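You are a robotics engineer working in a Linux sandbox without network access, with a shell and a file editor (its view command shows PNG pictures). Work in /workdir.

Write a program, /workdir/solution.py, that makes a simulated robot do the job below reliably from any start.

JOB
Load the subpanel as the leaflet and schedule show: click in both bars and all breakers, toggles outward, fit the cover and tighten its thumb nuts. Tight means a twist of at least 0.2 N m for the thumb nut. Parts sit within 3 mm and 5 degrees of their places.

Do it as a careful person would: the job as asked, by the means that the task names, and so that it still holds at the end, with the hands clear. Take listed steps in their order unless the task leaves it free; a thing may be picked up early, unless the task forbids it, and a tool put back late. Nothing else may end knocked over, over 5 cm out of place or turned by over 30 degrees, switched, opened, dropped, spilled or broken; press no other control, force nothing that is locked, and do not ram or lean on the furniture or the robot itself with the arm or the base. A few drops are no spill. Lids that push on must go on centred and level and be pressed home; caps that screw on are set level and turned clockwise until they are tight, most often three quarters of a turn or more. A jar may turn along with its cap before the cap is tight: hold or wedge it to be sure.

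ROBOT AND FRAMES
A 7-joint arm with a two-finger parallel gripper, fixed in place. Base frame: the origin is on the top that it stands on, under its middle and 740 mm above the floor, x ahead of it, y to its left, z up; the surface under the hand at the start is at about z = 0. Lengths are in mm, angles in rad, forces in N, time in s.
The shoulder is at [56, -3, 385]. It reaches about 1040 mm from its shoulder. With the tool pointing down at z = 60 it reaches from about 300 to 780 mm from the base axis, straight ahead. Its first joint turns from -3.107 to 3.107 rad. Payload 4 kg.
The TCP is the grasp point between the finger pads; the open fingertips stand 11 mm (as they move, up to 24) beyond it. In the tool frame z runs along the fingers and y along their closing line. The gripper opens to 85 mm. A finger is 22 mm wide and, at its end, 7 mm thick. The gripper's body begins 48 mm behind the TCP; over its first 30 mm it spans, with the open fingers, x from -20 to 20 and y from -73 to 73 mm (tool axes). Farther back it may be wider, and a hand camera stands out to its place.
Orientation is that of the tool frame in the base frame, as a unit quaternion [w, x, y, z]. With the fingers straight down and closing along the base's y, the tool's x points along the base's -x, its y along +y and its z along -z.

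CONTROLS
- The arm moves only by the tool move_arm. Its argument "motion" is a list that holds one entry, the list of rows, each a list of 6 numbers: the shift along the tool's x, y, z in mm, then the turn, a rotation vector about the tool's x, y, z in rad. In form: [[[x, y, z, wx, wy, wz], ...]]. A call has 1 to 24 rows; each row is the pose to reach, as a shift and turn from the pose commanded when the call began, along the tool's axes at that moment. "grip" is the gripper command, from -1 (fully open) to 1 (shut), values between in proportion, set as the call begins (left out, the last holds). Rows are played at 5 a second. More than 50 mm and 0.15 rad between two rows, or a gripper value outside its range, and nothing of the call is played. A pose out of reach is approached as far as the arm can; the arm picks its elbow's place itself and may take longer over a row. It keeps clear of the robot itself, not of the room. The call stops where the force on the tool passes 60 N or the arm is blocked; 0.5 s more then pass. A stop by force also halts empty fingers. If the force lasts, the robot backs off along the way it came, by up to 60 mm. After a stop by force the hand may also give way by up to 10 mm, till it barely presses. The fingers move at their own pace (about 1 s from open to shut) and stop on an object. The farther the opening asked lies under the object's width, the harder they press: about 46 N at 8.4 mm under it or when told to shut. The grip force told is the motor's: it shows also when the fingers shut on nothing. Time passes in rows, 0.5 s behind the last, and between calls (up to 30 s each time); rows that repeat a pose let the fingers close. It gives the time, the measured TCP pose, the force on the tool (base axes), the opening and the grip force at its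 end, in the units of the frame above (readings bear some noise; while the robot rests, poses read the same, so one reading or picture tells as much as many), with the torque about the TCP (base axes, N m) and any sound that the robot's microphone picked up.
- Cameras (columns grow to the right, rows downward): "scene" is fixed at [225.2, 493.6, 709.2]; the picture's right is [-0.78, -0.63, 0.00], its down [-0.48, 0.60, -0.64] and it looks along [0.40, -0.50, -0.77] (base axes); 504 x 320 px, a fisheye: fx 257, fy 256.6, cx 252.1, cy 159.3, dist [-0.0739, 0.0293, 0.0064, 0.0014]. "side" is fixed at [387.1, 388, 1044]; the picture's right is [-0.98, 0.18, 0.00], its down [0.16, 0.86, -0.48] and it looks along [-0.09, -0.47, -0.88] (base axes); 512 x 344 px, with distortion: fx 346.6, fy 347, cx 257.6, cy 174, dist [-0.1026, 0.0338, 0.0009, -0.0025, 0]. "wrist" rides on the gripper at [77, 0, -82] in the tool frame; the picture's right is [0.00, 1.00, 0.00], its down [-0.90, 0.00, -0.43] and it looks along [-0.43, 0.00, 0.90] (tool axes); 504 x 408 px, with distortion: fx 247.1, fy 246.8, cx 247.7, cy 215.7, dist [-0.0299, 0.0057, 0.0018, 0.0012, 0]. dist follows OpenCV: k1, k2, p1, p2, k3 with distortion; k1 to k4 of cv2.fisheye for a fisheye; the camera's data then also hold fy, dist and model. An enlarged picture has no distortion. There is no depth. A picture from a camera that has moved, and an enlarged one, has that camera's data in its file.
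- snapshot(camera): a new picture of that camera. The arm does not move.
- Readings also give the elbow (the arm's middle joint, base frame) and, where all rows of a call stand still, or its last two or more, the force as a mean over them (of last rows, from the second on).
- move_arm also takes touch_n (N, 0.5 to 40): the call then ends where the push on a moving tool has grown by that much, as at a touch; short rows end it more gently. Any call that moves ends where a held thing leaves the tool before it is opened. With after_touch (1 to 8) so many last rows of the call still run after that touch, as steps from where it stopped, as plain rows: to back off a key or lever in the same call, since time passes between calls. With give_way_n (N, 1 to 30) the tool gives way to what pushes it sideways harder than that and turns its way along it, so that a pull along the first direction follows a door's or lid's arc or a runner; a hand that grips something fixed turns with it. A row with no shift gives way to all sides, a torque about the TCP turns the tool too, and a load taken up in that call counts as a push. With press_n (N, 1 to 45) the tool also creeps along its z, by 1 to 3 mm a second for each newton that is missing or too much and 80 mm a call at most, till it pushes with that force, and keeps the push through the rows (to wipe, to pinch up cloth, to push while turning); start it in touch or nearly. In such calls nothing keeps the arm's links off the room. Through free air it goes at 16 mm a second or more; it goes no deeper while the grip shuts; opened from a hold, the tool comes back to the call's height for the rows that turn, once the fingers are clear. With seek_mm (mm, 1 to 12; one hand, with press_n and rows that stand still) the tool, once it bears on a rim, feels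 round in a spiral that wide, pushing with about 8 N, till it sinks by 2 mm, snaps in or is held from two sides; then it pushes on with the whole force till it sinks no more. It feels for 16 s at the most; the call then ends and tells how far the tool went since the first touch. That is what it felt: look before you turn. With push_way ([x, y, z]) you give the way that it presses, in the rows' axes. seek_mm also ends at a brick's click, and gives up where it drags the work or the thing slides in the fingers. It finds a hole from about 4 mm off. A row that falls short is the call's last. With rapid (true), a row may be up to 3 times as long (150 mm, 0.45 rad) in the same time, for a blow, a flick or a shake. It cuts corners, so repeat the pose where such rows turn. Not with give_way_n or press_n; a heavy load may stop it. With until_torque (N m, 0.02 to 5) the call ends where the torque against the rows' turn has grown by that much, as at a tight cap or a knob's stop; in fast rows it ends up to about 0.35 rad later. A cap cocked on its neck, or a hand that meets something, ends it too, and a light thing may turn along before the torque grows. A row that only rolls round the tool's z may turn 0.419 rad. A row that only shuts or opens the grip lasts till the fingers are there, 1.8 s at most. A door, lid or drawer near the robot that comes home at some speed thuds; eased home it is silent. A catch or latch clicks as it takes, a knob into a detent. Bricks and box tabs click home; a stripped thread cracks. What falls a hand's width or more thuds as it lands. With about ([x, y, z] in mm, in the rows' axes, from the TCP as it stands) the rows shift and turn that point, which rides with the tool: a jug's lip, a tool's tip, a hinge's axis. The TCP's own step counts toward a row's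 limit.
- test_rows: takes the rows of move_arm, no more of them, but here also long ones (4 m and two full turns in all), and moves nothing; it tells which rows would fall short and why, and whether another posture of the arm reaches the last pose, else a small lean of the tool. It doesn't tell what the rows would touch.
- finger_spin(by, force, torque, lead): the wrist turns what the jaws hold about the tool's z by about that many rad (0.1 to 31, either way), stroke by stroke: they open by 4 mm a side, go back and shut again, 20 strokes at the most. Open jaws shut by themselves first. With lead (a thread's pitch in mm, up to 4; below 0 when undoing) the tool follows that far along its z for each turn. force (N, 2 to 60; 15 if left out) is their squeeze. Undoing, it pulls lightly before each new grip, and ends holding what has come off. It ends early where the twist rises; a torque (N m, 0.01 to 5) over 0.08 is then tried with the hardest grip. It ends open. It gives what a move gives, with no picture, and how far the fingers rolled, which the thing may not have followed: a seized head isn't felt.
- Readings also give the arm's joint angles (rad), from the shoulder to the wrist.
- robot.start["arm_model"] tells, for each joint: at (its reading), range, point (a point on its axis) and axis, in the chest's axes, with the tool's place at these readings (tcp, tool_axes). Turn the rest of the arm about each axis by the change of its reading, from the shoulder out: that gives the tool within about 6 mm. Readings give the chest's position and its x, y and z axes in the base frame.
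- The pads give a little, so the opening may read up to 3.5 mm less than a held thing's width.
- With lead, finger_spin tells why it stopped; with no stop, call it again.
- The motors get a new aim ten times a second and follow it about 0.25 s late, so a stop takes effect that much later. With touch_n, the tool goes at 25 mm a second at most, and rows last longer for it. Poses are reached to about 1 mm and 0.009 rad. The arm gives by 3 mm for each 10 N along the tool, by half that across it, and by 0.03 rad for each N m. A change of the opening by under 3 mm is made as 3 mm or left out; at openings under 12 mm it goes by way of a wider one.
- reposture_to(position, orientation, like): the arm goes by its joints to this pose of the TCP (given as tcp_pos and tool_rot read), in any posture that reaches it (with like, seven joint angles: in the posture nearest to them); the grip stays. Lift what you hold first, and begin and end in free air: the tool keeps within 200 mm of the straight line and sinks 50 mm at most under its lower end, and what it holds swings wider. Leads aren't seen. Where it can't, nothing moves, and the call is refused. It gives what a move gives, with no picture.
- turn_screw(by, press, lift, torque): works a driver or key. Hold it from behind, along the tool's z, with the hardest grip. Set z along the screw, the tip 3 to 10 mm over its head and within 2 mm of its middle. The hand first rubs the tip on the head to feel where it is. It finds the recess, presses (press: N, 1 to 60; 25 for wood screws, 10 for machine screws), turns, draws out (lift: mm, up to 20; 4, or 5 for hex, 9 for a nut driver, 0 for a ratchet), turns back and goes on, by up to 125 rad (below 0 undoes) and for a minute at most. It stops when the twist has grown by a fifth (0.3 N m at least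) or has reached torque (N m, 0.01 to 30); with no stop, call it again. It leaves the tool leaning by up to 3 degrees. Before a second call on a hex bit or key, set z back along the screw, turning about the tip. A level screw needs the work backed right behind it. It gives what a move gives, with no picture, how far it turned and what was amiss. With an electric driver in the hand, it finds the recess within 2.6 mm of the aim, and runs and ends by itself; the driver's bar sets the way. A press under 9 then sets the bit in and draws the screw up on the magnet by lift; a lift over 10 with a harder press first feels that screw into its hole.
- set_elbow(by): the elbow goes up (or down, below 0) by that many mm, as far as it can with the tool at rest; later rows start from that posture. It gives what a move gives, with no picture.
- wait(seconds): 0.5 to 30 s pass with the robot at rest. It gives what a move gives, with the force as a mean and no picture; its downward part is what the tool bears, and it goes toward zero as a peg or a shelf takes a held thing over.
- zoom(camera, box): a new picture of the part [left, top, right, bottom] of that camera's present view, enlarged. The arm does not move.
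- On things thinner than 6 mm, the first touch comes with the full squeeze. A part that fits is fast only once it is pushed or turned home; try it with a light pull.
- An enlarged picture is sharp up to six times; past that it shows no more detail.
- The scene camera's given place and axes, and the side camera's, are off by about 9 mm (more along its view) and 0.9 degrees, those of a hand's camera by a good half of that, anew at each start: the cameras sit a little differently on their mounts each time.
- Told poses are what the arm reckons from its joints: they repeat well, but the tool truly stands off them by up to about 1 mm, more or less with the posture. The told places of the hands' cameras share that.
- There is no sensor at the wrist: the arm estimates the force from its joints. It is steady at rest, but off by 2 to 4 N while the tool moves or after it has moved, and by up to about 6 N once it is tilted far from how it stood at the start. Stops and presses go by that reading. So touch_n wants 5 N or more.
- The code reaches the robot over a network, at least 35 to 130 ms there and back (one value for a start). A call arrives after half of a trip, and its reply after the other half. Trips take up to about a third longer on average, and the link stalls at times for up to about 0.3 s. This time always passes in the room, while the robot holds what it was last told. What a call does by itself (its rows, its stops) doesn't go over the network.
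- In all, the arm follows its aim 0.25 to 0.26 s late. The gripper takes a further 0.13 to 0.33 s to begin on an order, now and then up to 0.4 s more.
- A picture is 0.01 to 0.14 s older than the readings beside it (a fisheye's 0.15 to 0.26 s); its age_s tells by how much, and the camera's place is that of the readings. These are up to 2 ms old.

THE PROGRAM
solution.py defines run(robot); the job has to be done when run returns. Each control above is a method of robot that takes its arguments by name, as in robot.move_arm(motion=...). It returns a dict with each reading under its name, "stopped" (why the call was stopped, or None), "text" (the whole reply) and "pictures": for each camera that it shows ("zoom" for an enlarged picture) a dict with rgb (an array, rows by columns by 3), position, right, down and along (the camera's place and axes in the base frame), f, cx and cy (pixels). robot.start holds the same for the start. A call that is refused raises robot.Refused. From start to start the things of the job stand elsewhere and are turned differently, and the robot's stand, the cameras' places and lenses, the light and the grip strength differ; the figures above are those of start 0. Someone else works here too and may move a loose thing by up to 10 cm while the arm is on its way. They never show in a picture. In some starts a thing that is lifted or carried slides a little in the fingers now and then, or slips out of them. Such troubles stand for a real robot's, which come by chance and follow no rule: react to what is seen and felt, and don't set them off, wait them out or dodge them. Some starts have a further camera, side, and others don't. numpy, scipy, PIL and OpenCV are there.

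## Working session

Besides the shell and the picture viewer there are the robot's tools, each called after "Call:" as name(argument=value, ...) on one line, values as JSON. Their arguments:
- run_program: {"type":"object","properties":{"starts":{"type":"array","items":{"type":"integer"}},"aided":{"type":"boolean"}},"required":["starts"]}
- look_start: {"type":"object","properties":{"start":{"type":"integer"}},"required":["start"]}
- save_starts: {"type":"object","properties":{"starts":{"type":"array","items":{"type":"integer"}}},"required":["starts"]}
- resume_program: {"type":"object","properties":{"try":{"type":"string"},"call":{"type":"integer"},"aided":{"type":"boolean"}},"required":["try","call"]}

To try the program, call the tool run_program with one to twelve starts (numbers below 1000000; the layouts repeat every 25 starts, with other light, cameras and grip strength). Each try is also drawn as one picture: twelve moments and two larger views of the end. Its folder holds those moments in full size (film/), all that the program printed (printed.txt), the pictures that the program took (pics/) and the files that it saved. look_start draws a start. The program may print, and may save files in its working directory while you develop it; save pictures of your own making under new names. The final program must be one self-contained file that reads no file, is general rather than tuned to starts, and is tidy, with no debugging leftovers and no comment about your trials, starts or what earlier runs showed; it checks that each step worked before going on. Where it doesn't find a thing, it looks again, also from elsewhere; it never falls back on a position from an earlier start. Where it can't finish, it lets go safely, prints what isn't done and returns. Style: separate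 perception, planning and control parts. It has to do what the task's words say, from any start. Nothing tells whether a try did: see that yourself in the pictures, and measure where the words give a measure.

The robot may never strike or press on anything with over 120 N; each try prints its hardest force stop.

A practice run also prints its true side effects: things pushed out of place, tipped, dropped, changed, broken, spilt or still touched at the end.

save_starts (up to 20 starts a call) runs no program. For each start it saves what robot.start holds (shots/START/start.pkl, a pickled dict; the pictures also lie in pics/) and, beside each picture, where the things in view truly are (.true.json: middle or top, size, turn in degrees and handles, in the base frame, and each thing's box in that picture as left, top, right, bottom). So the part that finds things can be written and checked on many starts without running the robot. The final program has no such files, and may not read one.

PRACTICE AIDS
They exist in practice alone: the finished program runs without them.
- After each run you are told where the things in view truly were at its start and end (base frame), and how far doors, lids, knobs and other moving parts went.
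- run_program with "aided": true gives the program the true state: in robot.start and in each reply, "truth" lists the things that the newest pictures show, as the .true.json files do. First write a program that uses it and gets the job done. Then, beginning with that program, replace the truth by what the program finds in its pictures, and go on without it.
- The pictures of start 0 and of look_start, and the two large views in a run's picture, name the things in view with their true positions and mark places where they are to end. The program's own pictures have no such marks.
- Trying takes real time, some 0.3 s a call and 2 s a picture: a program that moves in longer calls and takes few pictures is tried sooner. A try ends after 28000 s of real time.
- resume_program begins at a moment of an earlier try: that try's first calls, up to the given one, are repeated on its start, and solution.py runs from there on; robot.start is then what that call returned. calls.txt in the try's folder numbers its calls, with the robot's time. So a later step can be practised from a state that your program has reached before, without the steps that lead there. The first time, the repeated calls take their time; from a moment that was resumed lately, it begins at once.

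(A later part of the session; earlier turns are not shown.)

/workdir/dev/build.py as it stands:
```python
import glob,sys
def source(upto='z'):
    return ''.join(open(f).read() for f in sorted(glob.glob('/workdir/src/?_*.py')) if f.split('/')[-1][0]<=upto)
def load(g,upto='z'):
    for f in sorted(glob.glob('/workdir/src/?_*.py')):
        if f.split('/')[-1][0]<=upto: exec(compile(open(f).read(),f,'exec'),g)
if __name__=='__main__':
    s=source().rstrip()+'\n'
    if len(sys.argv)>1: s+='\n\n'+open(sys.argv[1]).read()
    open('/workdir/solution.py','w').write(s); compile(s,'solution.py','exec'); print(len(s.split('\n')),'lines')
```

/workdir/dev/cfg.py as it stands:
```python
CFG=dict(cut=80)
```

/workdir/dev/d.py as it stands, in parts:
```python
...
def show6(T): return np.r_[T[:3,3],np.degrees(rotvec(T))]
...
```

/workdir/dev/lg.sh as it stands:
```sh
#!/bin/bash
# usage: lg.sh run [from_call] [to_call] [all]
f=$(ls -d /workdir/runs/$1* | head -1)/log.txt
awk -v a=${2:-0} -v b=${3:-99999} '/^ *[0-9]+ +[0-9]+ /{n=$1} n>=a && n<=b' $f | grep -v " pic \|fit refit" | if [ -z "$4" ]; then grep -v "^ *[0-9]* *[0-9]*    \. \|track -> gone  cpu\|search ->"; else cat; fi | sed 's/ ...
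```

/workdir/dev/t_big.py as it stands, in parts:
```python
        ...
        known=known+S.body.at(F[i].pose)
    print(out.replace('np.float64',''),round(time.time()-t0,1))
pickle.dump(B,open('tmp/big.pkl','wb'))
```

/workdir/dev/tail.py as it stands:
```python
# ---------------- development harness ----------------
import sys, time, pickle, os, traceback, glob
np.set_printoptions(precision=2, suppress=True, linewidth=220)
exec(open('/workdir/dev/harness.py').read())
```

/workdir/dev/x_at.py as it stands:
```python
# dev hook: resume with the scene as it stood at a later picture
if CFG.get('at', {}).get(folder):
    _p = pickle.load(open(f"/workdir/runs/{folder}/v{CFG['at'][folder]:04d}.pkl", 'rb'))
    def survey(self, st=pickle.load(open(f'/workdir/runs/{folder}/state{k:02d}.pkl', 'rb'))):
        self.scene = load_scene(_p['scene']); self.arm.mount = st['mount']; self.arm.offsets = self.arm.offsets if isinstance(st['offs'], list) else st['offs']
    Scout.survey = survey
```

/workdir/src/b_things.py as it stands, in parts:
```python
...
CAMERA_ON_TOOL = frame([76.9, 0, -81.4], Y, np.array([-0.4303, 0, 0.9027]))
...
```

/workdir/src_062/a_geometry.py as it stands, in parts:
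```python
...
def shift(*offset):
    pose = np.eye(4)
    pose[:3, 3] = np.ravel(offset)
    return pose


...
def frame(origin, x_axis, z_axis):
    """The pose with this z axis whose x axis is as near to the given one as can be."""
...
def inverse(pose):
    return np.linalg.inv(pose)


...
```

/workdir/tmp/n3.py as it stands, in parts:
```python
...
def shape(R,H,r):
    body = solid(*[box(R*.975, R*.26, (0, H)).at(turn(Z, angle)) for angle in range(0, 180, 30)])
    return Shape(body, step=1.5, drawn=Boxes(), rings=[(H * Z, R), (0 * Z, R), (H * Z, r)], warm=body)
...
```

Call:
save_starts(starts=[100040,100041,100042,100043,100044,100045,100046,100047,100048,100049,100050,100051,100052,100053,100054,100055,100056,100057,100058,100059])

```text
shots/100040: start.pkl, pics/000_scene.true.json, pics/000_wrist.true.json, pics/000_side.true.json
shots/100041: start.pkl, pics/000_scene.true.json, pics/000_wrist.true.json, pics/000_side.true.json
shots/100042: start.pkl, pics/000_scene.true.json, pics/000_wrist.true.json, pics/000_side.true.json
shots/100043: start.pkl, pics/000_scene.true.json, pics/000_wrist.true.json, pics/000_side.true.json
shots/100044: start.pkl, pics/000_scene.true.json, pics/000_wrist.true.json, pics/000_side.true.json
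shots/100045: start.pkl, pics/000_scene.true.json, pics/000_wrist.true.json, pics/000_side.true.json
shots/100046: start.pkl, pics/000_scene.true.json, pics/000_wrist.true.json, pics/000_side.true.json
shots/100047: start.pkl, pics/000_scene.true.json, pics/000_wrist.true.json, pics/000_side.true.json
shots/100048: start.pkl, pics/000_scene.true.json, pics/000_wrist.true.json, pics/000_side.true.json
shots/100049: start.pkl, pics/000_scene.true.json, pics/000_wrist.true.json, pics/000_side.true.json
shots/100050: start.pkl, pics/000_scene.true.json, pics/000_wrist.true.json, pics/000_side.true.json
shots/100051: start.pkl, pics/000_scene.true.json, pics/000_wrist.true.json, pics/000_side.true.json
shots/100052: start.pkl, pics/000_scene.true.json, pics/000_wrist.true.json, pics/000_side.true.json
shots/100053: start.pkl, pics/000_scene.true.json, pics/000_wrist.true.json, pics/000_side.true.json
shots/100054: start.pkl, pics/000_scene.true.json, pics/000_wrist.true.json, pics/000_side.true.json
shots/100055: start.pkl, pics/000_scene.true.json, pics/000_wrist.true.json, pics/000_side.true.json
shots/100056: start.pkl, pics/000_scene.true.json, pics/000_wrist.true.json, pics/000_side.true.json
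shots/100057: start.pkl, pics/000_scene.true.json, pics/000_wrist.true.json, pics/000_side.true.json
shots/100058: start.pkl, pics/000_scene.true.json, pics/000_wrist.true.json, pics/000_side.true.json
shots/100059: start.pkl, pics/000_scene.true.json, pics/000_wrist.true.json, pics/000_side.true.json
```

Call:
save_starts(starts=[100060,100061,100062,100063,100064,100065,100066,100067,100068,100069,100070,100071,100072,100073,100074,100075,100076,100077,100078,100079])

```text
shots/100060: start.pkl, pics/000_scene.true.json, pics/000_wrist.true.json, pics/000_side.true.json
shots/100061: start.pkl, pics/000_scene.true.json, pics/000_wrist.true.json, pics/000_side.true.json
shots/100062: start.pkl, pics/000_scene.true.json, pics/000_wrist.true.json, pics/000_side.true.json
shots/100063: start.pkl, pics/000_scene.true.json, pics/000_wrist.true.json, pics/000_side.true.json
shots/100064: start.pkl, pics/000_scene.true.json, pics/000_wrist.true.json, pics/000_side.true.json
shots/100065: start.pkl, pics/000_scene.true.json, pics/000_wrist.true.json, pics/000_side.true.json
shots/100066: start.pkl, pics/000_scene.true.json, pics/000_wrist.true.json, pics/000_side.true.json
shots/100067: start.pkl, pics/000_scene.true.json, pics/000_wrist.true.json, pics/000_side.true.json
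shots/100068: start.pkl, pics/000_scene.true.json, pics/000_wrist.true.json, pics/000_side.true.json
shots/100069: start.pkl, pics/000_scene.true.json, pics/000_wrist.true.json, pics/000_side.true.json
shots/100070: start.pkl, pics/000_scene.true.json, pics/000_wrist.true.json, pics/000_side.true.json
shots/100071: start.pkl, pics/000_scene.true.json, pics/000_wrist.true.json, pics/000_side.true.json
shots/100072: start.pkl, pics/000_scene.true.json, pics/000_wrist.true.json, pics/000_side.true.json
shots/100073: start.pkl, pics/000_scene.true.json, pics/000_wrist.true.json, pics/000_side.true.json
shots/100074: start.pkl, pics/000_scene.true.json, pics/000_wrist.true.json, pics/000_side.true.json
shots/100075: start.pkl, pics/000_scene.true.json, pics/000_wrist.true.json, pics/000_side.true.json
shots/100076: start.pkl, pics/000_scene.true.json, pics/000_wrist.true.json, pics/000_side.true.json
shots/100077: start.pkl, pics/000_scene.true.json, pics/000_wrist.true.json, pics/000_side.true.json
shots/100078: start.pkl, pics/000_scene.true.json, pics/000_wrist.true.json, pics/000_side.true.json
shots/100079: start.pkl, pics/000_scene.true.json, pics/000_wrist.true.json, pics/000_side.true.json
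```

Call:
save_starts(starts=[100080,100081,100082,100083,100084,100085,100086,100087,100088,100089,100090,100091,100092,100093,100094,100095,100096,100097,100098,100099])

```text
shots/100080: start.pkl, pics/000_scene.true.json, pics/000_wrist.true.json, pics/000_side.true.json
shots/100081: start.pkl, pics/000_scene.true.json, pics/000_wrist.true.json, pics/000_side.true.json
shots/100082: start.pkl, pics/000_scene.true.json, pics/000_wrist.true.json, pics/000_side.true.json
shots/100083: start.pkl, pics/000_scene.true.json, pics/000_wrist.true.json, pics/000_side.true.json
shots/100084: start.pkl, pics/000_scene.true.json, pics/000_wrist.true.json, pics/000_side.true.json
shots/100085: start.pkl, pics/000_scene.true.json, pics/000_wrist.true.json, pics/000_side.true.json
shots/100086: start.pkl, pics/000_scene.true.json, pics/000_wrist.true.json, pics/000_side.true.json
shots/100087: start.pkl, pics/000_scene.true.json, pics/000_wrist.true.json, pics/000_side.true.json
shots/100088: start.pkl, pics/000_scene.true.json, pics/000_wrist.true.json, pics/000_side.true.json
shots/100089: start.pkl, pics/000_scene.true.json, pics/000_wrist.true.json, pics/000_side.true.json
shots/100090: start.pkl, pics/000_scene.true.json, pics/000_wrist.true.json, pics/000_side.true.json
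shots/100091: start.pkl, pics/000_scene.true.json, pics/000_wrist.true.json, pics/000_side.true.json
shots/100092: start.pkl, pics/000_scene.true.json, pics/000_wrist.true.json, pics/000_side.true.json
shots/100093: start.pkl, pics/000_scene.true.json, pics/000_wrist.true.json, pics/000_side.true.json
shots/100094: start.pkl, pics/000_scene.true.json, pics/000_wrist.true.json, pics/000_side.true.json
shots/100095: start.pkl, pics/000_scene.true.json, pics/000_wrist.true.json, pics/000_side.true.json
shots/100096: start.pkl, pics/000_scene.true.json, pics/000_wrist.true.json, pics/000_side.true.json
shots/100097: start.pkl, pics/000_scene.true.json, pics/000_wrist.true.json, pics/000_side.true.json
shots/100098: start.pkl, pics/000_scene.true.json, pics/000_wrist.true.json, pics/000_side.true.json
shots/100099: start.pkl, pics/000_scene.true.json, pics/000_wrist.true.json, pics/000_side.true.json
```

```bash
cd /workdir && cat > tmp/s1.py <<'EOF'
import sys,re,os; sys.path.insert(0,'/workdir/dev'); from d import *
from PIL import Image
def stats(rgb):
    g=rgb.astype(np.float32); l=g.mean(2); top=l[:230]
    noise=np.median(abs(top-cv2.medianBlur(top,3)))+abs(top-cv2.blur(top,(3,3))).mean()
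    return [np.median(top),(g[:230].max(2)>250).mean(),np.log(g[:230,:,0].mean()/g[:230,:,2].mean()),noise]
rows=[]
for f in sorted(glob.glob('shots/1?????/start.pkl')):
    s=pickle.load(open(f,'rb')); p=s['pictures']['wrist']
    T=shift(s['tcp_pos']); T[:3,:3]=Rotation.from_quat(np.roll(s['tool_rot'],-1)).as_matrix()
    c=show6(inverse(T@CAMERA_ON_TOOL)@frame(p['position'],np.array(p['right']),p['along']))
    rows.append((int(f.split('/')[1]),np.linalg.norm(c[:3]),np.linalg.norm(c[3:]),p['f'],p['rgb'].shape[1],*stats(p['rgb']),s['opening'],s['chest position'][2]))
R=np.array(rows); names='offset turn f width median clipped cast noise opening chest'.split()
old=[]
for folder in glob.glob('runs/0[3-6]*_start*'):
    if os.path.exists(folder+'/pics/000_wrist.png') and len(open(folder+'/calls.txt').readlines())>600:
        old.append((json.load(open(folder+'/pics/000_wrist.json'))['f'],*stats(np.array(Image.open(folder+'/pics/000_wrist.png').convert('RGB')))))
old=np.array(old); print('tried',len(old),'min',old.min(0),'max',old.max(0))
for k,n in enumerate(names,1):
    o=np.argsort(R[:,k]); print(n,' low',[(int(R[i,0]),round(R[i,k],2)) for i in o[:3]],'high',[(int(R[i,0]),round(R[i,k],2)) for i in o[-4:]])
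EOF
python tmp/s1.py | sed 's/np.float64//g'
```

```text
tried 44 min [247.1   80.33   0.    -0.23   1.19] max [247.1  169.     0.07   0.48   4.92]
offset  low [(100068, (0.46)), (100018, (0.46)), (100097, (0.49))] high [(100048, (2.17)), (100046, (2.86)), (100087, (4.97)), (100032, (5.64))]
turn  low [(100078, (0.01)), (100046, (0.02)), (100088, (0.02))] high [(100008, (0.21)), (100070, (0.21)), (100034, (0.22)), (100064, (0.23))]
f  low [(100000, (247.1)), (100001, (247.1)), (100002, (247.1))] high [(100096, (247.1)), (100097, (247.1)), (100098, (247.1)), (100099, (247.1))]
width  low [(100000, (504.0)), (100001, (504.0)), (100002, (504.0))] high [(100096, (504.0)), (100097, (504.0)), (100098, (504.0)), (100099, (504.0))]
median  low [(100084, (79.67)), (100046, (89.33)), (100000, (91.0))] high [(100025, (160.0)), (100093, (160.67)), (100064, (165.33)), (100021, (166.5))]
clipped  low [(100000, (0.0)), (100003, (0.0)), (100005, (0.0))] high [(100048, (0.04)), (100025, (0.05)), (100090, (0.06)), (100021, (0.17))]
cast  low [(100094, (0.01)), (100029, (0.05)), (100080, (0.06))] high [(100065, (0.33)), (100043, (0.34)), (100092, (0.34)), (100099, (0.37))]
noise  low [(100057, (1.03)), (100050, (1.28)), (100022, (1.38))] high [(100049, (5.09)), (100048, (5.29)), (100035, (5.85)), (100082, (6.3))]
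opening  low [(100004, (85.0)), (100008, (85.0)), (100028, (85.0))] high [(100089, (85.3)), (100087, (85.3)), (100096, (85.3)), (100099, (85.3))]
chest  low [(100050, (384.5)), (100002, (384.6)), (100085, (384.6))] high [(100063, (385.0)), (100041, (385.0)), (100081, (385.0)), (100096, (385.1))]
```

```bash
cd /workdir && echo "CFG=dict(cut=100,resume=[('063_start474',15)])" > dev/cfg.py && python dev/build.py dev/tail.py && sed -n 95,125p dev/harness.py | cut -c1-220
```

```text
2472 lines
    globals()['print'] = lambda *a: (log('PRINT', *a), sys.stdout.write(' '.join(map(str, a))[:CFG.get('cut', 150)] + '\n'))
    LOG = open('log.txt', 'w', buffering=1); install_spies(); t0 = time.time()
    init0 = Job.__init__
    def init(self, arm): init0(self, arm); DEV['job'] = self; arm.lens_picture = robot.start['pictures']['wrist']
    Job.__init__ = init
    if 'resume' in CFG:
        def when(folder, k): return next(float(l.split()[1]) for l in open(f'/workdir/runs/{folder}/log.txt') if f'fill ===== {k} ' in l)
        folder, k = min(CFG['resume'], key=lambda c: abs(when(*c) - robot.start['time'])); st = pickle.load(open(f'/workdir/runs/{folder}/state{k:02d}.pkl', 'rb')); DEV['calls'] = st['calls']
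        robot.start['pictures'] = {'wrist': st['lens']}
        def survey(self): self.scene = load_scene(st['scene']); self.arm.mount = st['mount']; self.arm.offsets = self.arm.offsets if isinstance(st['offs'], list) else st['offs']
        Scout.survey = survey
        fill0 = Job.complete; Job.complete = lambda self, place: fill0(self, place) if PLACES.index(place) >= k else None
    if 'offset' in CFG:
        lower0 = Job.lower; rng = np.random.default_rng(1)
        Job.lower = lambda self, target, *a: lower0(self, shift(CFG['offset'] * (self.part.model is not KNOB) * heading(rng.uniform(0, 360))) @ target, *a)
    if 'resume' in CFG: globals().update(folder=folder, k=k)
    if 'extra' in CFG: exec(open(CFG['extra']).read(), globals())
    if 'skip' in CFG:
        fill1 = Job.complete; Job.complete = lambda self, place: fill1(self, place) if PLACES.index(place) not in CFG['skip'] else None
    try: _run(Spy(robot))
    except Exception: log(traceback.format_exc()); print('CRASH', traceback.format_exc()[-500:])
    print(f"step {DEV.get('step')} t={DEV['t']:.0f} real={time.time() - t0:.0f}")
```

Call:
resume_program(try="063_start474", call=914)

```text
start 474: the program ran to its end; ended at 2396 s after 349 calls; force stops 0; side effects: none; picture: runs/069_start474/film.png
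truly, at the start (base frame, mm): subpanel middle [275.0, 141.0, 42.0], turned -87.0 degrees; panel cover middle [234.0, -202.0, 9.0], turned -91.0 degrees; neutral bar middle [487.0, -148.0, 9.0], turned 8.0 degrees; ground bar middle [539.0, -273.0, 7.0], turned -120.0 degrees; dryer breaker middle [382.0, 390.0, 25.0], turned 96.0 degrees; fifteen amp breaker middle [289.0, 386.0, 12.0], turned -123.0 degrees; ground fault breaker middle [186.0, 383.0, 12.0], turned -141.0 degrees; fifteen amp breaker middle [307.0, 664.0, 12.0], turned 27.0 degrees; fifteen amp breaker middle [136.0, 648.0, 12.0], turned -176.0 degrees; ground fault breaker middle [510.0, 581.0, 12.0], turned -105.0 degrees; twenty amp breaker middle [267.0, 541.0, 12.0], turned -26.0 degrees; arc fault breaker middle [382.0, 505.0, 12.0], turned 111.0 degrees; twenty amp breaker middle [128.0, 574.0, 12.0], turned 12.0 degrees; range breaker middle [480.0, 367.0, 25.0], turned 6.0 degrees; arc fault breaker middle [60.0, 442.0, 12.0], turned -146.0 degrees; twenty amp breaker middle [481.0, 226.0, 12.0], turned 67.0 degrees
truly, at the end (base frame, mm): subpanel middle [277.0, 141.0, 42.0], turned -87.0 degrees; panel cover middle [278.0, 140.0, 75.0], turned -87.0 degrees; neutral bar middle [272.0, 254.0, 47.0], turned 93.0 degrees; ground bar middle [283.0, 28.0, 47.0], turned -87.0 degrees; dryer breaker middle [339.0, 186.0, 48.0], turned -87.0 degrees; fifteen amp breaker middle [225.0, 180.0, 48.0], turned -87.0 degrees; ground fault breaker middle [275.0, 183.0, 48.0], turned -87.0 degrees; fifteen amp breaker middle [301.0, 184.0, 48.0], turned -87.0 degrees; fifteen amp breaker middle [250.0, 181.0, 48.0], turned -87.0 degrees; ground fault breaker middle [199.0, 179.0, 48.0], turned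 -87.0 degrees; twenty amp breaker middle [204.0, 96.0, 48.0], turned -87.0 degrees; arc fault breaker middle [330.0, 102.0, 48.0], turned -87.0 degrees; twenty amp breaker middle [356.0, 104.0, 48.0], turned -87.0 degrees; range breaker middle [267.0, 99.0, 48.0], turned -87.0 degrees; arc fault breaker middle [229.0, 97.0, 48.0], turned -87.0 degrees; twenty amp breaker middle [305.0, 101.0, 48.0], turned -87.0 degrees
thumb nut, back stud: it is no longer where it was; trying again
thumb nut, back stud: it is no longer where it was; trying again
thumb nut, back stud: it is no longer where it was; trying again
thumb nut, back stud: it is no longer where it was; trying again
thumb nut, back stud: it is no longer where it was; trying again
thumb nut, back stud: it is no longer where it was; trying again
thumb nut, back stud: it is no longer where it was; trying again
thumb nut, back stud: it is no longer where it was; trying again
thumb nut, back stud: it is no longer where it was; trying again
thumb nut, back stud: it is no longer where it was; trying again
thumb nut, back stud: it is no longer where it was; trying again
thumb nut, back stud: it is no longer where it was; trying again
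Stopped: the thumb nut would not go to its place. Not done: thumb nut (back stud); thumb nut (front 
step 15 t=2396 real=421
```

```bash
cd /workdir && W=170 dev/lg.sh 069_start474 0 9999 | cut -c1-170 | head -60
```

```text
 895 0 fill ===== 15 thumb nut back stud
 895 0 inspect <thumb nut [ 608 -203 8] +z s=0.68 g=1.2>
 898 1786 track -> gone <thumb nut [ 671 -105 8] +z s=0.69 g=1.3> <thumb nut [ 608 -203 8] +z s=0.68 g=1.2> cpu=0.1
 898 1786 inspect -> None cpu=0.6
 898 1786 inspect <thumb nut [ 604 -168 8] +z s=0.47 g=1.3>
 901 1787 track -> gone <thumb nut [ 608 -203 8] +z s=0.68 g=1.2> <thumb nut [ 604 -168 8] +z s=0.47 g=1.3> cpu=0.0
 901 1787 inspect -> None cpu=0.7
 901 1787 inspect <thumb nut [ 625 -145 8] +z s=0.61 g=1.2>
 904 1789 track -> gone <thumb nut [ 608 -203 8] +z s=0.68 g=1.2> <thumb nut [ 604 -168 8] +z s=0.47 g=1.3> cpu=0.1
 904 1789 inspect -> <thumb nut [ 631 -147 8] +z s=0.36 g=0.2> cpu=0.7
 904 1789 pick_up <thumb nut [ 631 -147 8] +z s=0.36 g=0.2>
 907 1795 fit confirm s=0.00 seen=0.00 [0. 0. 0. 0. 0. 0.]
 907 1795 SETBACK it is no longer where it was
 907 1795 PRINT thumb nut, back stud: it is no longer where it was; trying again
 907 1795 recover 
 907 1795 inspect <thumb nut [ 657 -135 8] +z s=0.40 g=0.2>
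 910 1798 track -> gone <thumb nut [ 631 -147 8] +z s=0.36 g=0.2> <thumb nut [ 657 -135 8] +z s=0.40 g=0.2> cpu=0.0
 910 1798 inspect -> None cpu=0.6
 910 1798 inspect <thumb nut [ 544 -121 8] +z s=0.42 g=0.2>
 913 1800 track -> gone <thumb nut [ 657 -135 8] +z s=0.40 g=0.2> <thumb nut [ 544 -121 8] +z s=0.42 g=0.2> cpu=0.0
 913 1800 inspect -> None cpu=0.4
 913 1800 inspect <thumb nut [ 593 -122 8] +z s=0.65 g=1.2>
 916 1801 track -> gone <thumb nut [ 593 -122 8] +z s=0.65 g=1.2> <thumb nut [ 620 -110 8] +z s=0.61 g=1.2> cpu=0.1
 916 1801 inspect -> <thumb nut [ 615 -123 8] +z s=0.68 g=1.1> cpu=0.6
 916 1801 inspect <thumb nut [ 615 -123 8] +z s=0.68 g=1.1>
 919 1802 track -> gone <thumb nut [ 620 -110 8] +z s=0.61 g=1.2> <thumb nut [ 615 -123 8] +z s=0.68 g=1.1> cpu=0.0
 919 1802 inspect -> <thumb nut [ 625 -122 8] -z s=0.36 g=0.2> cpu=0.4
 919 1802 pick_up <thumb nut [ 625 -122 8] -z s=0.36 g=0.2>
 922 1814 fit confirm s=0.00 seen=0.00 [ 0. 0. 0. 0. 0. -0.]
 922 1814 SETBACK it is no longer where it was
 922 1814 PRINT thumb nut, back stud: it is no longer where it was; trying again
 922 1814 recover 
 922 1814 inspect <thumb nut [ 648 -110 8] +z s=0.64 g=1.1>
 925 1816 track -> gone <thumb nut [ 648 -110 8] +z s=0.64 g=1.1> <thumb nut [ 625 -122 8] -z s=0.36 g=0.2> cpu=0.0
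 925 1816 inspect -> None cpu=0.8
 925 1816 tour 
 967 1880 track -> gone <thumb nut [ 648 -110 8] +z s=0.64 g=1.1> <thumb nut [ 625 -122 8] -z s=0.36 g=0.2> cpu=0.0
 967 1880 inspect <thumb nut [ 734 -133 8] +z s=0.65 g=1.5>
 971 1888 track -> gone <thumb nut [ 734 -133 8] +z s=0.65 g=1.5> <thumb nut [ 712 -145 8] +z s=0.60 g=1.5> cpu=0.1
 971 1888 inspect -> None cpu=0.6
 971 1888 tour 
1023 1993 track -> gone <thumb nut [ 734 -133 8] +z s=0.65 g=1.5> <thumb nut [ 712 -145 8] +z s=0.60 g=1.5> cpu=0.0
1023 1993 inspect <thumb nut [611 -79 8] +z s=0.55 g=1.3>
1026 1998 track -> gone <thumb nut [ 712 -145 8] +z s=0.60 g=1.5> <thumb nut [611 -79 8] +z s=0.55 g=1.3> cpu=0.0
1026 1998 inspect -> None cpu=0.5
1026 1998 inspect <thumb nut [ 678 -117 8] +z s=0.59 g=1.1>
1029 2002 track -> gone <thumb nut [ 712 -145 8] +z s=0.60 g=1.5> <thumb nut [611 -79 8] +z s=0.55 g=1.3> cpu=0.1
1029 2002 inspect -> <thumb nut [ 672 -115 8] +z s=0.82 g=0.2> cpu=0.4
1029 2002 pick_up <thumb nut [ 672 -115 8] +z s=0.82 g=0.2>
1033 2014 fit confirm s=0.05 seen=0.10 [ 1.1 -2.2 -0.1 0. -0. -0. ]
1033 2014 SETBACK it is no longer where it was
1033 2014 PRINT thumb nut, back stud: it is no longer where it was; trying again
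1033 2014 recover 
1033 2014 inspect <thumb nut [ 672 -115 8] +z s=0.82 g=0.2>
1037 2021 track -> gone <thumb nut [ 672 -115 8] +z s=0.82 g=0.2> <thumb nut [ 653 -129 8] -z s=0.49 g=0.2> cpu=0.1
1037 2021 inspect -> <thumb nut [ 687 -133 8] +z s=0.61 g=0.2> cpu=0.6
1037 2021 pick_up <thumb nut [ 687 -133 8] +z s=0.61 g=0.2>
1039 2025 fit confirm s=0.16 seen=0.45 [ 2.7 -3.9 -0.1 0. 0. -0. ]
1039 2025 SETBACK it is no longer where it was
1039 2025 PRINT thumb nut, back stud: it is no longer where it was; trying again
```

```bash
cd /workdir && sed -i "s/self.arm.offsets = self.arm.offsets if isinstance/self.arm.offsets = np.zeros((0, 7)) if isinstance/" dev/harness.py dev/x_at.py && python dev/build.py dev/tail.py && cat > tmp/c4.py <<'EOF'
import glob,pickle,os,numpy as np
rows=[]
for folder in sorted(glob.glob('/workdir/runs/05[48]_start*')+glob.glob('/workdir/runs/06[03]_start*')):
    f=sorted(glob.glob(folder+'/state*.pkl'))
    if not f: continue
    o=np.array(pickle.load(open(f[-1],'rb'))['offs']); d=np.linalg.norm(o-np.median(o,0),axis=1); rows.append((round(d.max(),1),os.path.basename(folder),len(d),int((d>1.5).sum())))
print(sorted(rows)[::-1][:8])
EOF
python tmp/c4.py | sed 's/np.float64//g'
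```

```text
2472 lines
[((10.9), '063_start468', 242, 189), ((2.4), '058_start447', 160, 31), ((2.4), '054_start435', 171, 1), ((2.2), '054_start431', 136, 2), ((2.0), '063_start465', 192, 1), ((2.0), '063_start464', 136, 1), ((2.0), '058_start445', 155, 2), ((1.8), '060_start460', 148, 2)]
```

Call:
resume_program(try="063_start474", call=914)

```text
start 474: the program ran to its end; ended at 2460 s after 385 calls; force stops 0; side effects: none; picture: runs/070_start474/film.png
truly, at the start (base frame, mm): subpanel middle [275.0, 141.0, 42.0], turned -87.0 degrees; panel cover middle [234.0, -202.0, 9.0], turned -91.0 degrees; neutral bar middle [487.0, -148.0, 9.0], turned 8.0 degrees; ground bar middle [539.0, -273.0, 7.0], turned -120.0 degrees; dryer breaker middle [382.0, 390.0, 25.0], turned 96.0 degrees; fifteen amp breaker middle [289.0, 386.0, 12.0], turned -123.0 degrees; ground fault breaker middle [186.0, 383.0, 12.0], turned -141.0 degrees; fifteen amp breaker middle [307.0, 664.0, 12.0], turned 27.0 degrees; fifteen amp breaker middle [136.0, 648.0, 12.0], turned -176.0 degrees; ground fault breaker middle [510.0, 581.0, 12.0], turned -105.0 degrees; twenty amp breaker middle [267.0, 541.0, 12.0], turned -26.0 degrees; arc fault breaker middle [382.0, 505.0, 12.0], turned 111.0 degrees; twenty amp breaker middle [128.0, 574.0, 12.0], turned 12.0 degrees; range breaker middle [480.0, 367.0, 25.0], turned 6.0 degrees; arc fault breaker middle [60.0, 442.0, 12.0], turned -146.0 degrees; twenty amp breaker middle [481.0, 226.0, 12.0], turned 67.0 degrees
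truly, at the end (base frame, mm): subpanel middle [277.0, 141.0, 42.0], turned -87.0 degrees; panel cover middle [278.0, 140.0, 75.0], turned -87.0 degrees; dryer breaker middle [339.0, 186.0, 48.0], turned -87.0 degrees; fifteen amp breaker middle [224.0, 180.0, 48.0], turned -87.0 degrees; ground fault breaker middle [275.0, 183.0, 48.0], turned -87.0 degrees; fifteen amp breaker middle [301.0, 184.0, 48.0], turned -87.0 degrees; fifteen amp breaker middle [250.0, 181.0, 48.0], turned -87.0 degrees; ground fault breaker middle [199.0, 179.0, 48.0], turned -87.0 degrees; twenty amp breaker middle [203.0, 96.0, 48.0], turned -87.0 degrees; arc fault breaker middle [330.0, 102.0, 48.0], turned -87.0 degrees; twenty amp breaker middle [356.0, 104.0, 48.0], turned -87.0 degrees; range breaker middle [267.0, 99.0, 48.0], turned -87.0 degrees; arc fault breaker middle [229.0, 97.0, 48.0], turned -87.0 degrees; twenty amp breaker middle [305.0, 101.0, 48.0], turned -87.0 degrees; thumb nut middle [384.0, 147.0, 76.0], turned 47.0 degrees; thumb nut middle [171.0, 136.0, 76.0], turned -178.0 degrees
thumb nut, back stud: it slipped out of the fingers; trying again
step 16 t=2460 real=689
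```

```bash
cd /workdir && W=170 dev/lg.sh 070_start474 0 9999 | grep -v "track\|search ->" | cut -c1-150 | head -90
```

```text
 895 0 fill ===== 15 thumb nut back stud
 895 0 inspect <thumb nut [ 608 -203 8] +z s=0.68 g=1.2>
 898 1786 inspect -> None cpu=0.4
 898 1786 inspect <thumb nut [ 647 -117 8] +z s=0.69 g=1.1>
 902 1790 inspect -> <thumb nut [ 671 -106 8] +z s=0.78 g=0.2> cpu=0.6
 902 1790 pick_up <thumb nut [ 671 -106 8] +z s=0.78 g=0.2>
 906 1805 fit confirm s=0.82 seen=0.47 [ 0.4 -0.8 0.2 0. -0. -0. ]
 906 1805 fit confirm s=0.41 seen=0.72 [-1.9 2.8 -1.8 -0. -0. -0. ]
 911 1811 pick_up -> w=25 tilt=30 cpu=4.5
 913 1815 SETBACK it slipped out of the fingers
 913 1815 PRINT thumb nut, back stud: it slipped out of the fingers; trying again
 913 1815 recover 
 918 1823 inspect <thumb nut [630 -76 8] +z s=0.81 g=1.4>
 922 1829 inspect -> <thumb nut [630 -76 8] -z s=0.51 g=0.2> cpu=0.5
 922 1829 pick_up <thumb nut [630 -76 8] -z s=0.51 g=0.2>
 926 1840 fit confirm s=0.82 seen=0.81 [-0. -0.2 0.1 -0. -0. -0. ]
 926 1840 fit confirm s=0.67 seen=0.53 [ 0.6 0. -1. 0. 0. -0. ]
 931 1846 pick_up -> w=25 tilt=45 cpu=3.9
 933 1856 carry -> place=False tilt=45 cpu=0.1
 933 1856 set_down 
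 935 1859 let_go snaps=0 pops=0
 937 1862 inspect <thumb nut [ 647 -117 8] -z s=0.58 g=0.2>
 941 1868 inspect -> <thumb nut [ 647 -117 8] -z s=0.54 g=0.2> cpu=0.6
 941 1868 pick_up <thumb nut [ 647 -117 8] -z s=0.54 g=0.2>
 945 1877 fit confirm s=0.73 seen=0.84 [ 0.6 0.7 0. 0. -0. -0. ]
 945 1877 fit confirm s=0.57 seen=0.55 [ 0.2 2.1 -1.9 0.1 -0. -0. ]
 950 1883 pick_up -> w=25 tilt=20 cpu=1.4
 955 1894 in_hand s=0.78 seen=0.66 w=239 [0.1 0.2 0.1 0. 0. 0. ] 
 955 1894 carry -> place=False tilt=70 cpu=2.2
 955 1894 set_down 
 957 1898 let_go snaps=0 pops=0
 959 1900 pick_up <thumb nut [343 425 13] -y s=0.54 g=0.2>
 964 1915 fit confirm s=0.73 seen=0.60 [ 0.5 0.1 0.9 -0. 1.9 0. ]
 964 1915 fit confirm s=0.25 seen=0.70 [-2.7 0. -2.3 -0. -0.8 -0. ]
 969 1921 pick_up -> w=25 tilt=45 cpu=1.2
 972 1928 in_hand s=0.64 seen=0.40 w=80 [-0.3 4.7 -0.4 4.4 0. 0. ] SLID
 974 1928 in_hand s=0.66 seen=0.40 w=75 [-0.2 4.5 -0.4 4.5 -0. -0. ] SLID
 976 1933 in_hand s=0.73 seen=0.42 w=126 [ 0. 0.1 0. 0. -0. 0. ] 
 976 1933 carry -> place=False tilt=40 cpu=1.0
 976 1933 set_down 
 978 1937 let_go snaps=0 pops=0
 980 1939 pick_up <thumb nut [343 425 8] +z s=0.54 g=0.2>
 983 1944 fit confirm s=0.85 seen=0.54 [ 0.2 -0.3 0.2 0. -0. -0. ]
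 983 1944 fit confirm s=0.38 seen=0.83 [-0. -1.2 -1.5 0. -0. -0. ]
 988 1950 pick_up -> w=25 tilt=0 cpu=1.1
 990 1952 in_hand s=0.84 seen=0.36 w=164 [-0.1 0.2 -0.2 0. 0. 0. ] 
 990 1952 carry -> place=True tilt=0 cpu=0.4
 990 1952 install 
 990 1952 fit install s=0.58 seen=0.04 [ 0.9 -0.9 0.1 0. -0. 0.2]
 995 1958 let_go snaps=0 pops=0
1004 1982 twist -> False len=265 od=False z=103.7 cpu=0.0
1011 2002 twist -> False len=265 od=False z=102.5 cpu=0.0
1018 2021 twist -> False len=265 od=False z=101.7 cpu=0.0
1034 2048 twist -> False len=265 od=False z=101.7 cpu=0.0
1041 2067 twist -> False len=265 od=False z=101.1 cpu=0.0
1048 2087 twist -> False len=265 od=False z=99.8 cpu=0.0
1066 2116 twist -> False len=265 od=False z=99.1 cpu=0.1
1082 2142 twist -> False len=265 od=False z=98.0 cpu=0.0
1090 2156 twist -> True len=265 od=False z=97.8 cpu=0.0
1092 2158 fill ===== 16 thumb nut front stud
1092 2158 inspect <thumb nut [ 461 -290 13] +x s=0.51 g=0.2>
1096 2164 inspect -> <thumb nut [ 460 -291 13] +x s=0.54 g=0.2> cpu=0.8
1096 2164 pick_up <thumb nut [ 460 -291 13] +x s=0.54 g=0.2>
1101 2177 fit confirm s=0.79 seen=0.62 [-0.2 0.9 1.8 0. -0. -0. ]
1101 2177 fit confirm s=0.50 seen=0.77 [-0.3 0. -3.9 0.1 0. 0. ]
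1106 2183 pick_up -> w=25 tilt=52 cpu=1.8
1110 2192 in_hand s=0.80 seen=0.42 w=135 [ 0.4 -0.1 -0.1 -0. 0. -0. ] 
1110 2192 carry -> place=True tilt=38 cpu=0.6
1110 2192 install 
1110 2192 fit install s=0.55 seen=0.05 [-0.5 0.7 0.1 0. -0. -0. ]
1115 2198 let_go snaps=0 pops=0
1124 2216 twist -> False len=130 od=False z=106.8 cpu=0.0
1129 2228 twist -> False len=130 od=False z=105.8 cpu=0.0
1134 2240 twist -> False len=130 od=False z=105.7 cpu=0.0
1141 2254 twist -> False len=130 od=False z=105.1 cpu=0.0
1154 2271 twist -> False len=130 od=False z=105.3 cpu=0.0
1166 2287 twist -> False len=130 od=False z=104.2 cpu=0.0
1180 2305 twist -> False len=130 od=False z=104.3 cpu=0.0
1185 2316 twist -> False len=130 od=False z=104.0 cpu=0.0
1200 2336 twist -> False len=130 od=False z=103.0 cpu=0.0
1205 2347 twist -> False len=130 od=False z=103.3 cpu=0.0
1210 2358 twist -> False len=130 od=False z=103.2 cpu=0.0
1224 2377 twist -> False len=130 od=False z=102.2 cpu=0.0
1236 2394 twist -> False len=130 od=False z=102.0 cpu=0.0
1250 2413 twist -> False len=130 od=False z=101.3 cpu=0.0
1255 2424 twist -> False len=130 od=False z=100.4 cpu=0.0
1269 2442 twist -> False len=130 od=False z=100.6 cpu=0.0
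1277 2456 twist -> True len=130 od=False z=100.1 cpu=0.0
1280 2460 PRINT step 16 t=2460 real=689
```

```bash
cd /workdir && echo "CFG=dict(cut=80)" > dev/cfg.py && python dev/build.py dev/tail.py && cp -r src src_070
```

```text
2472 lines
```

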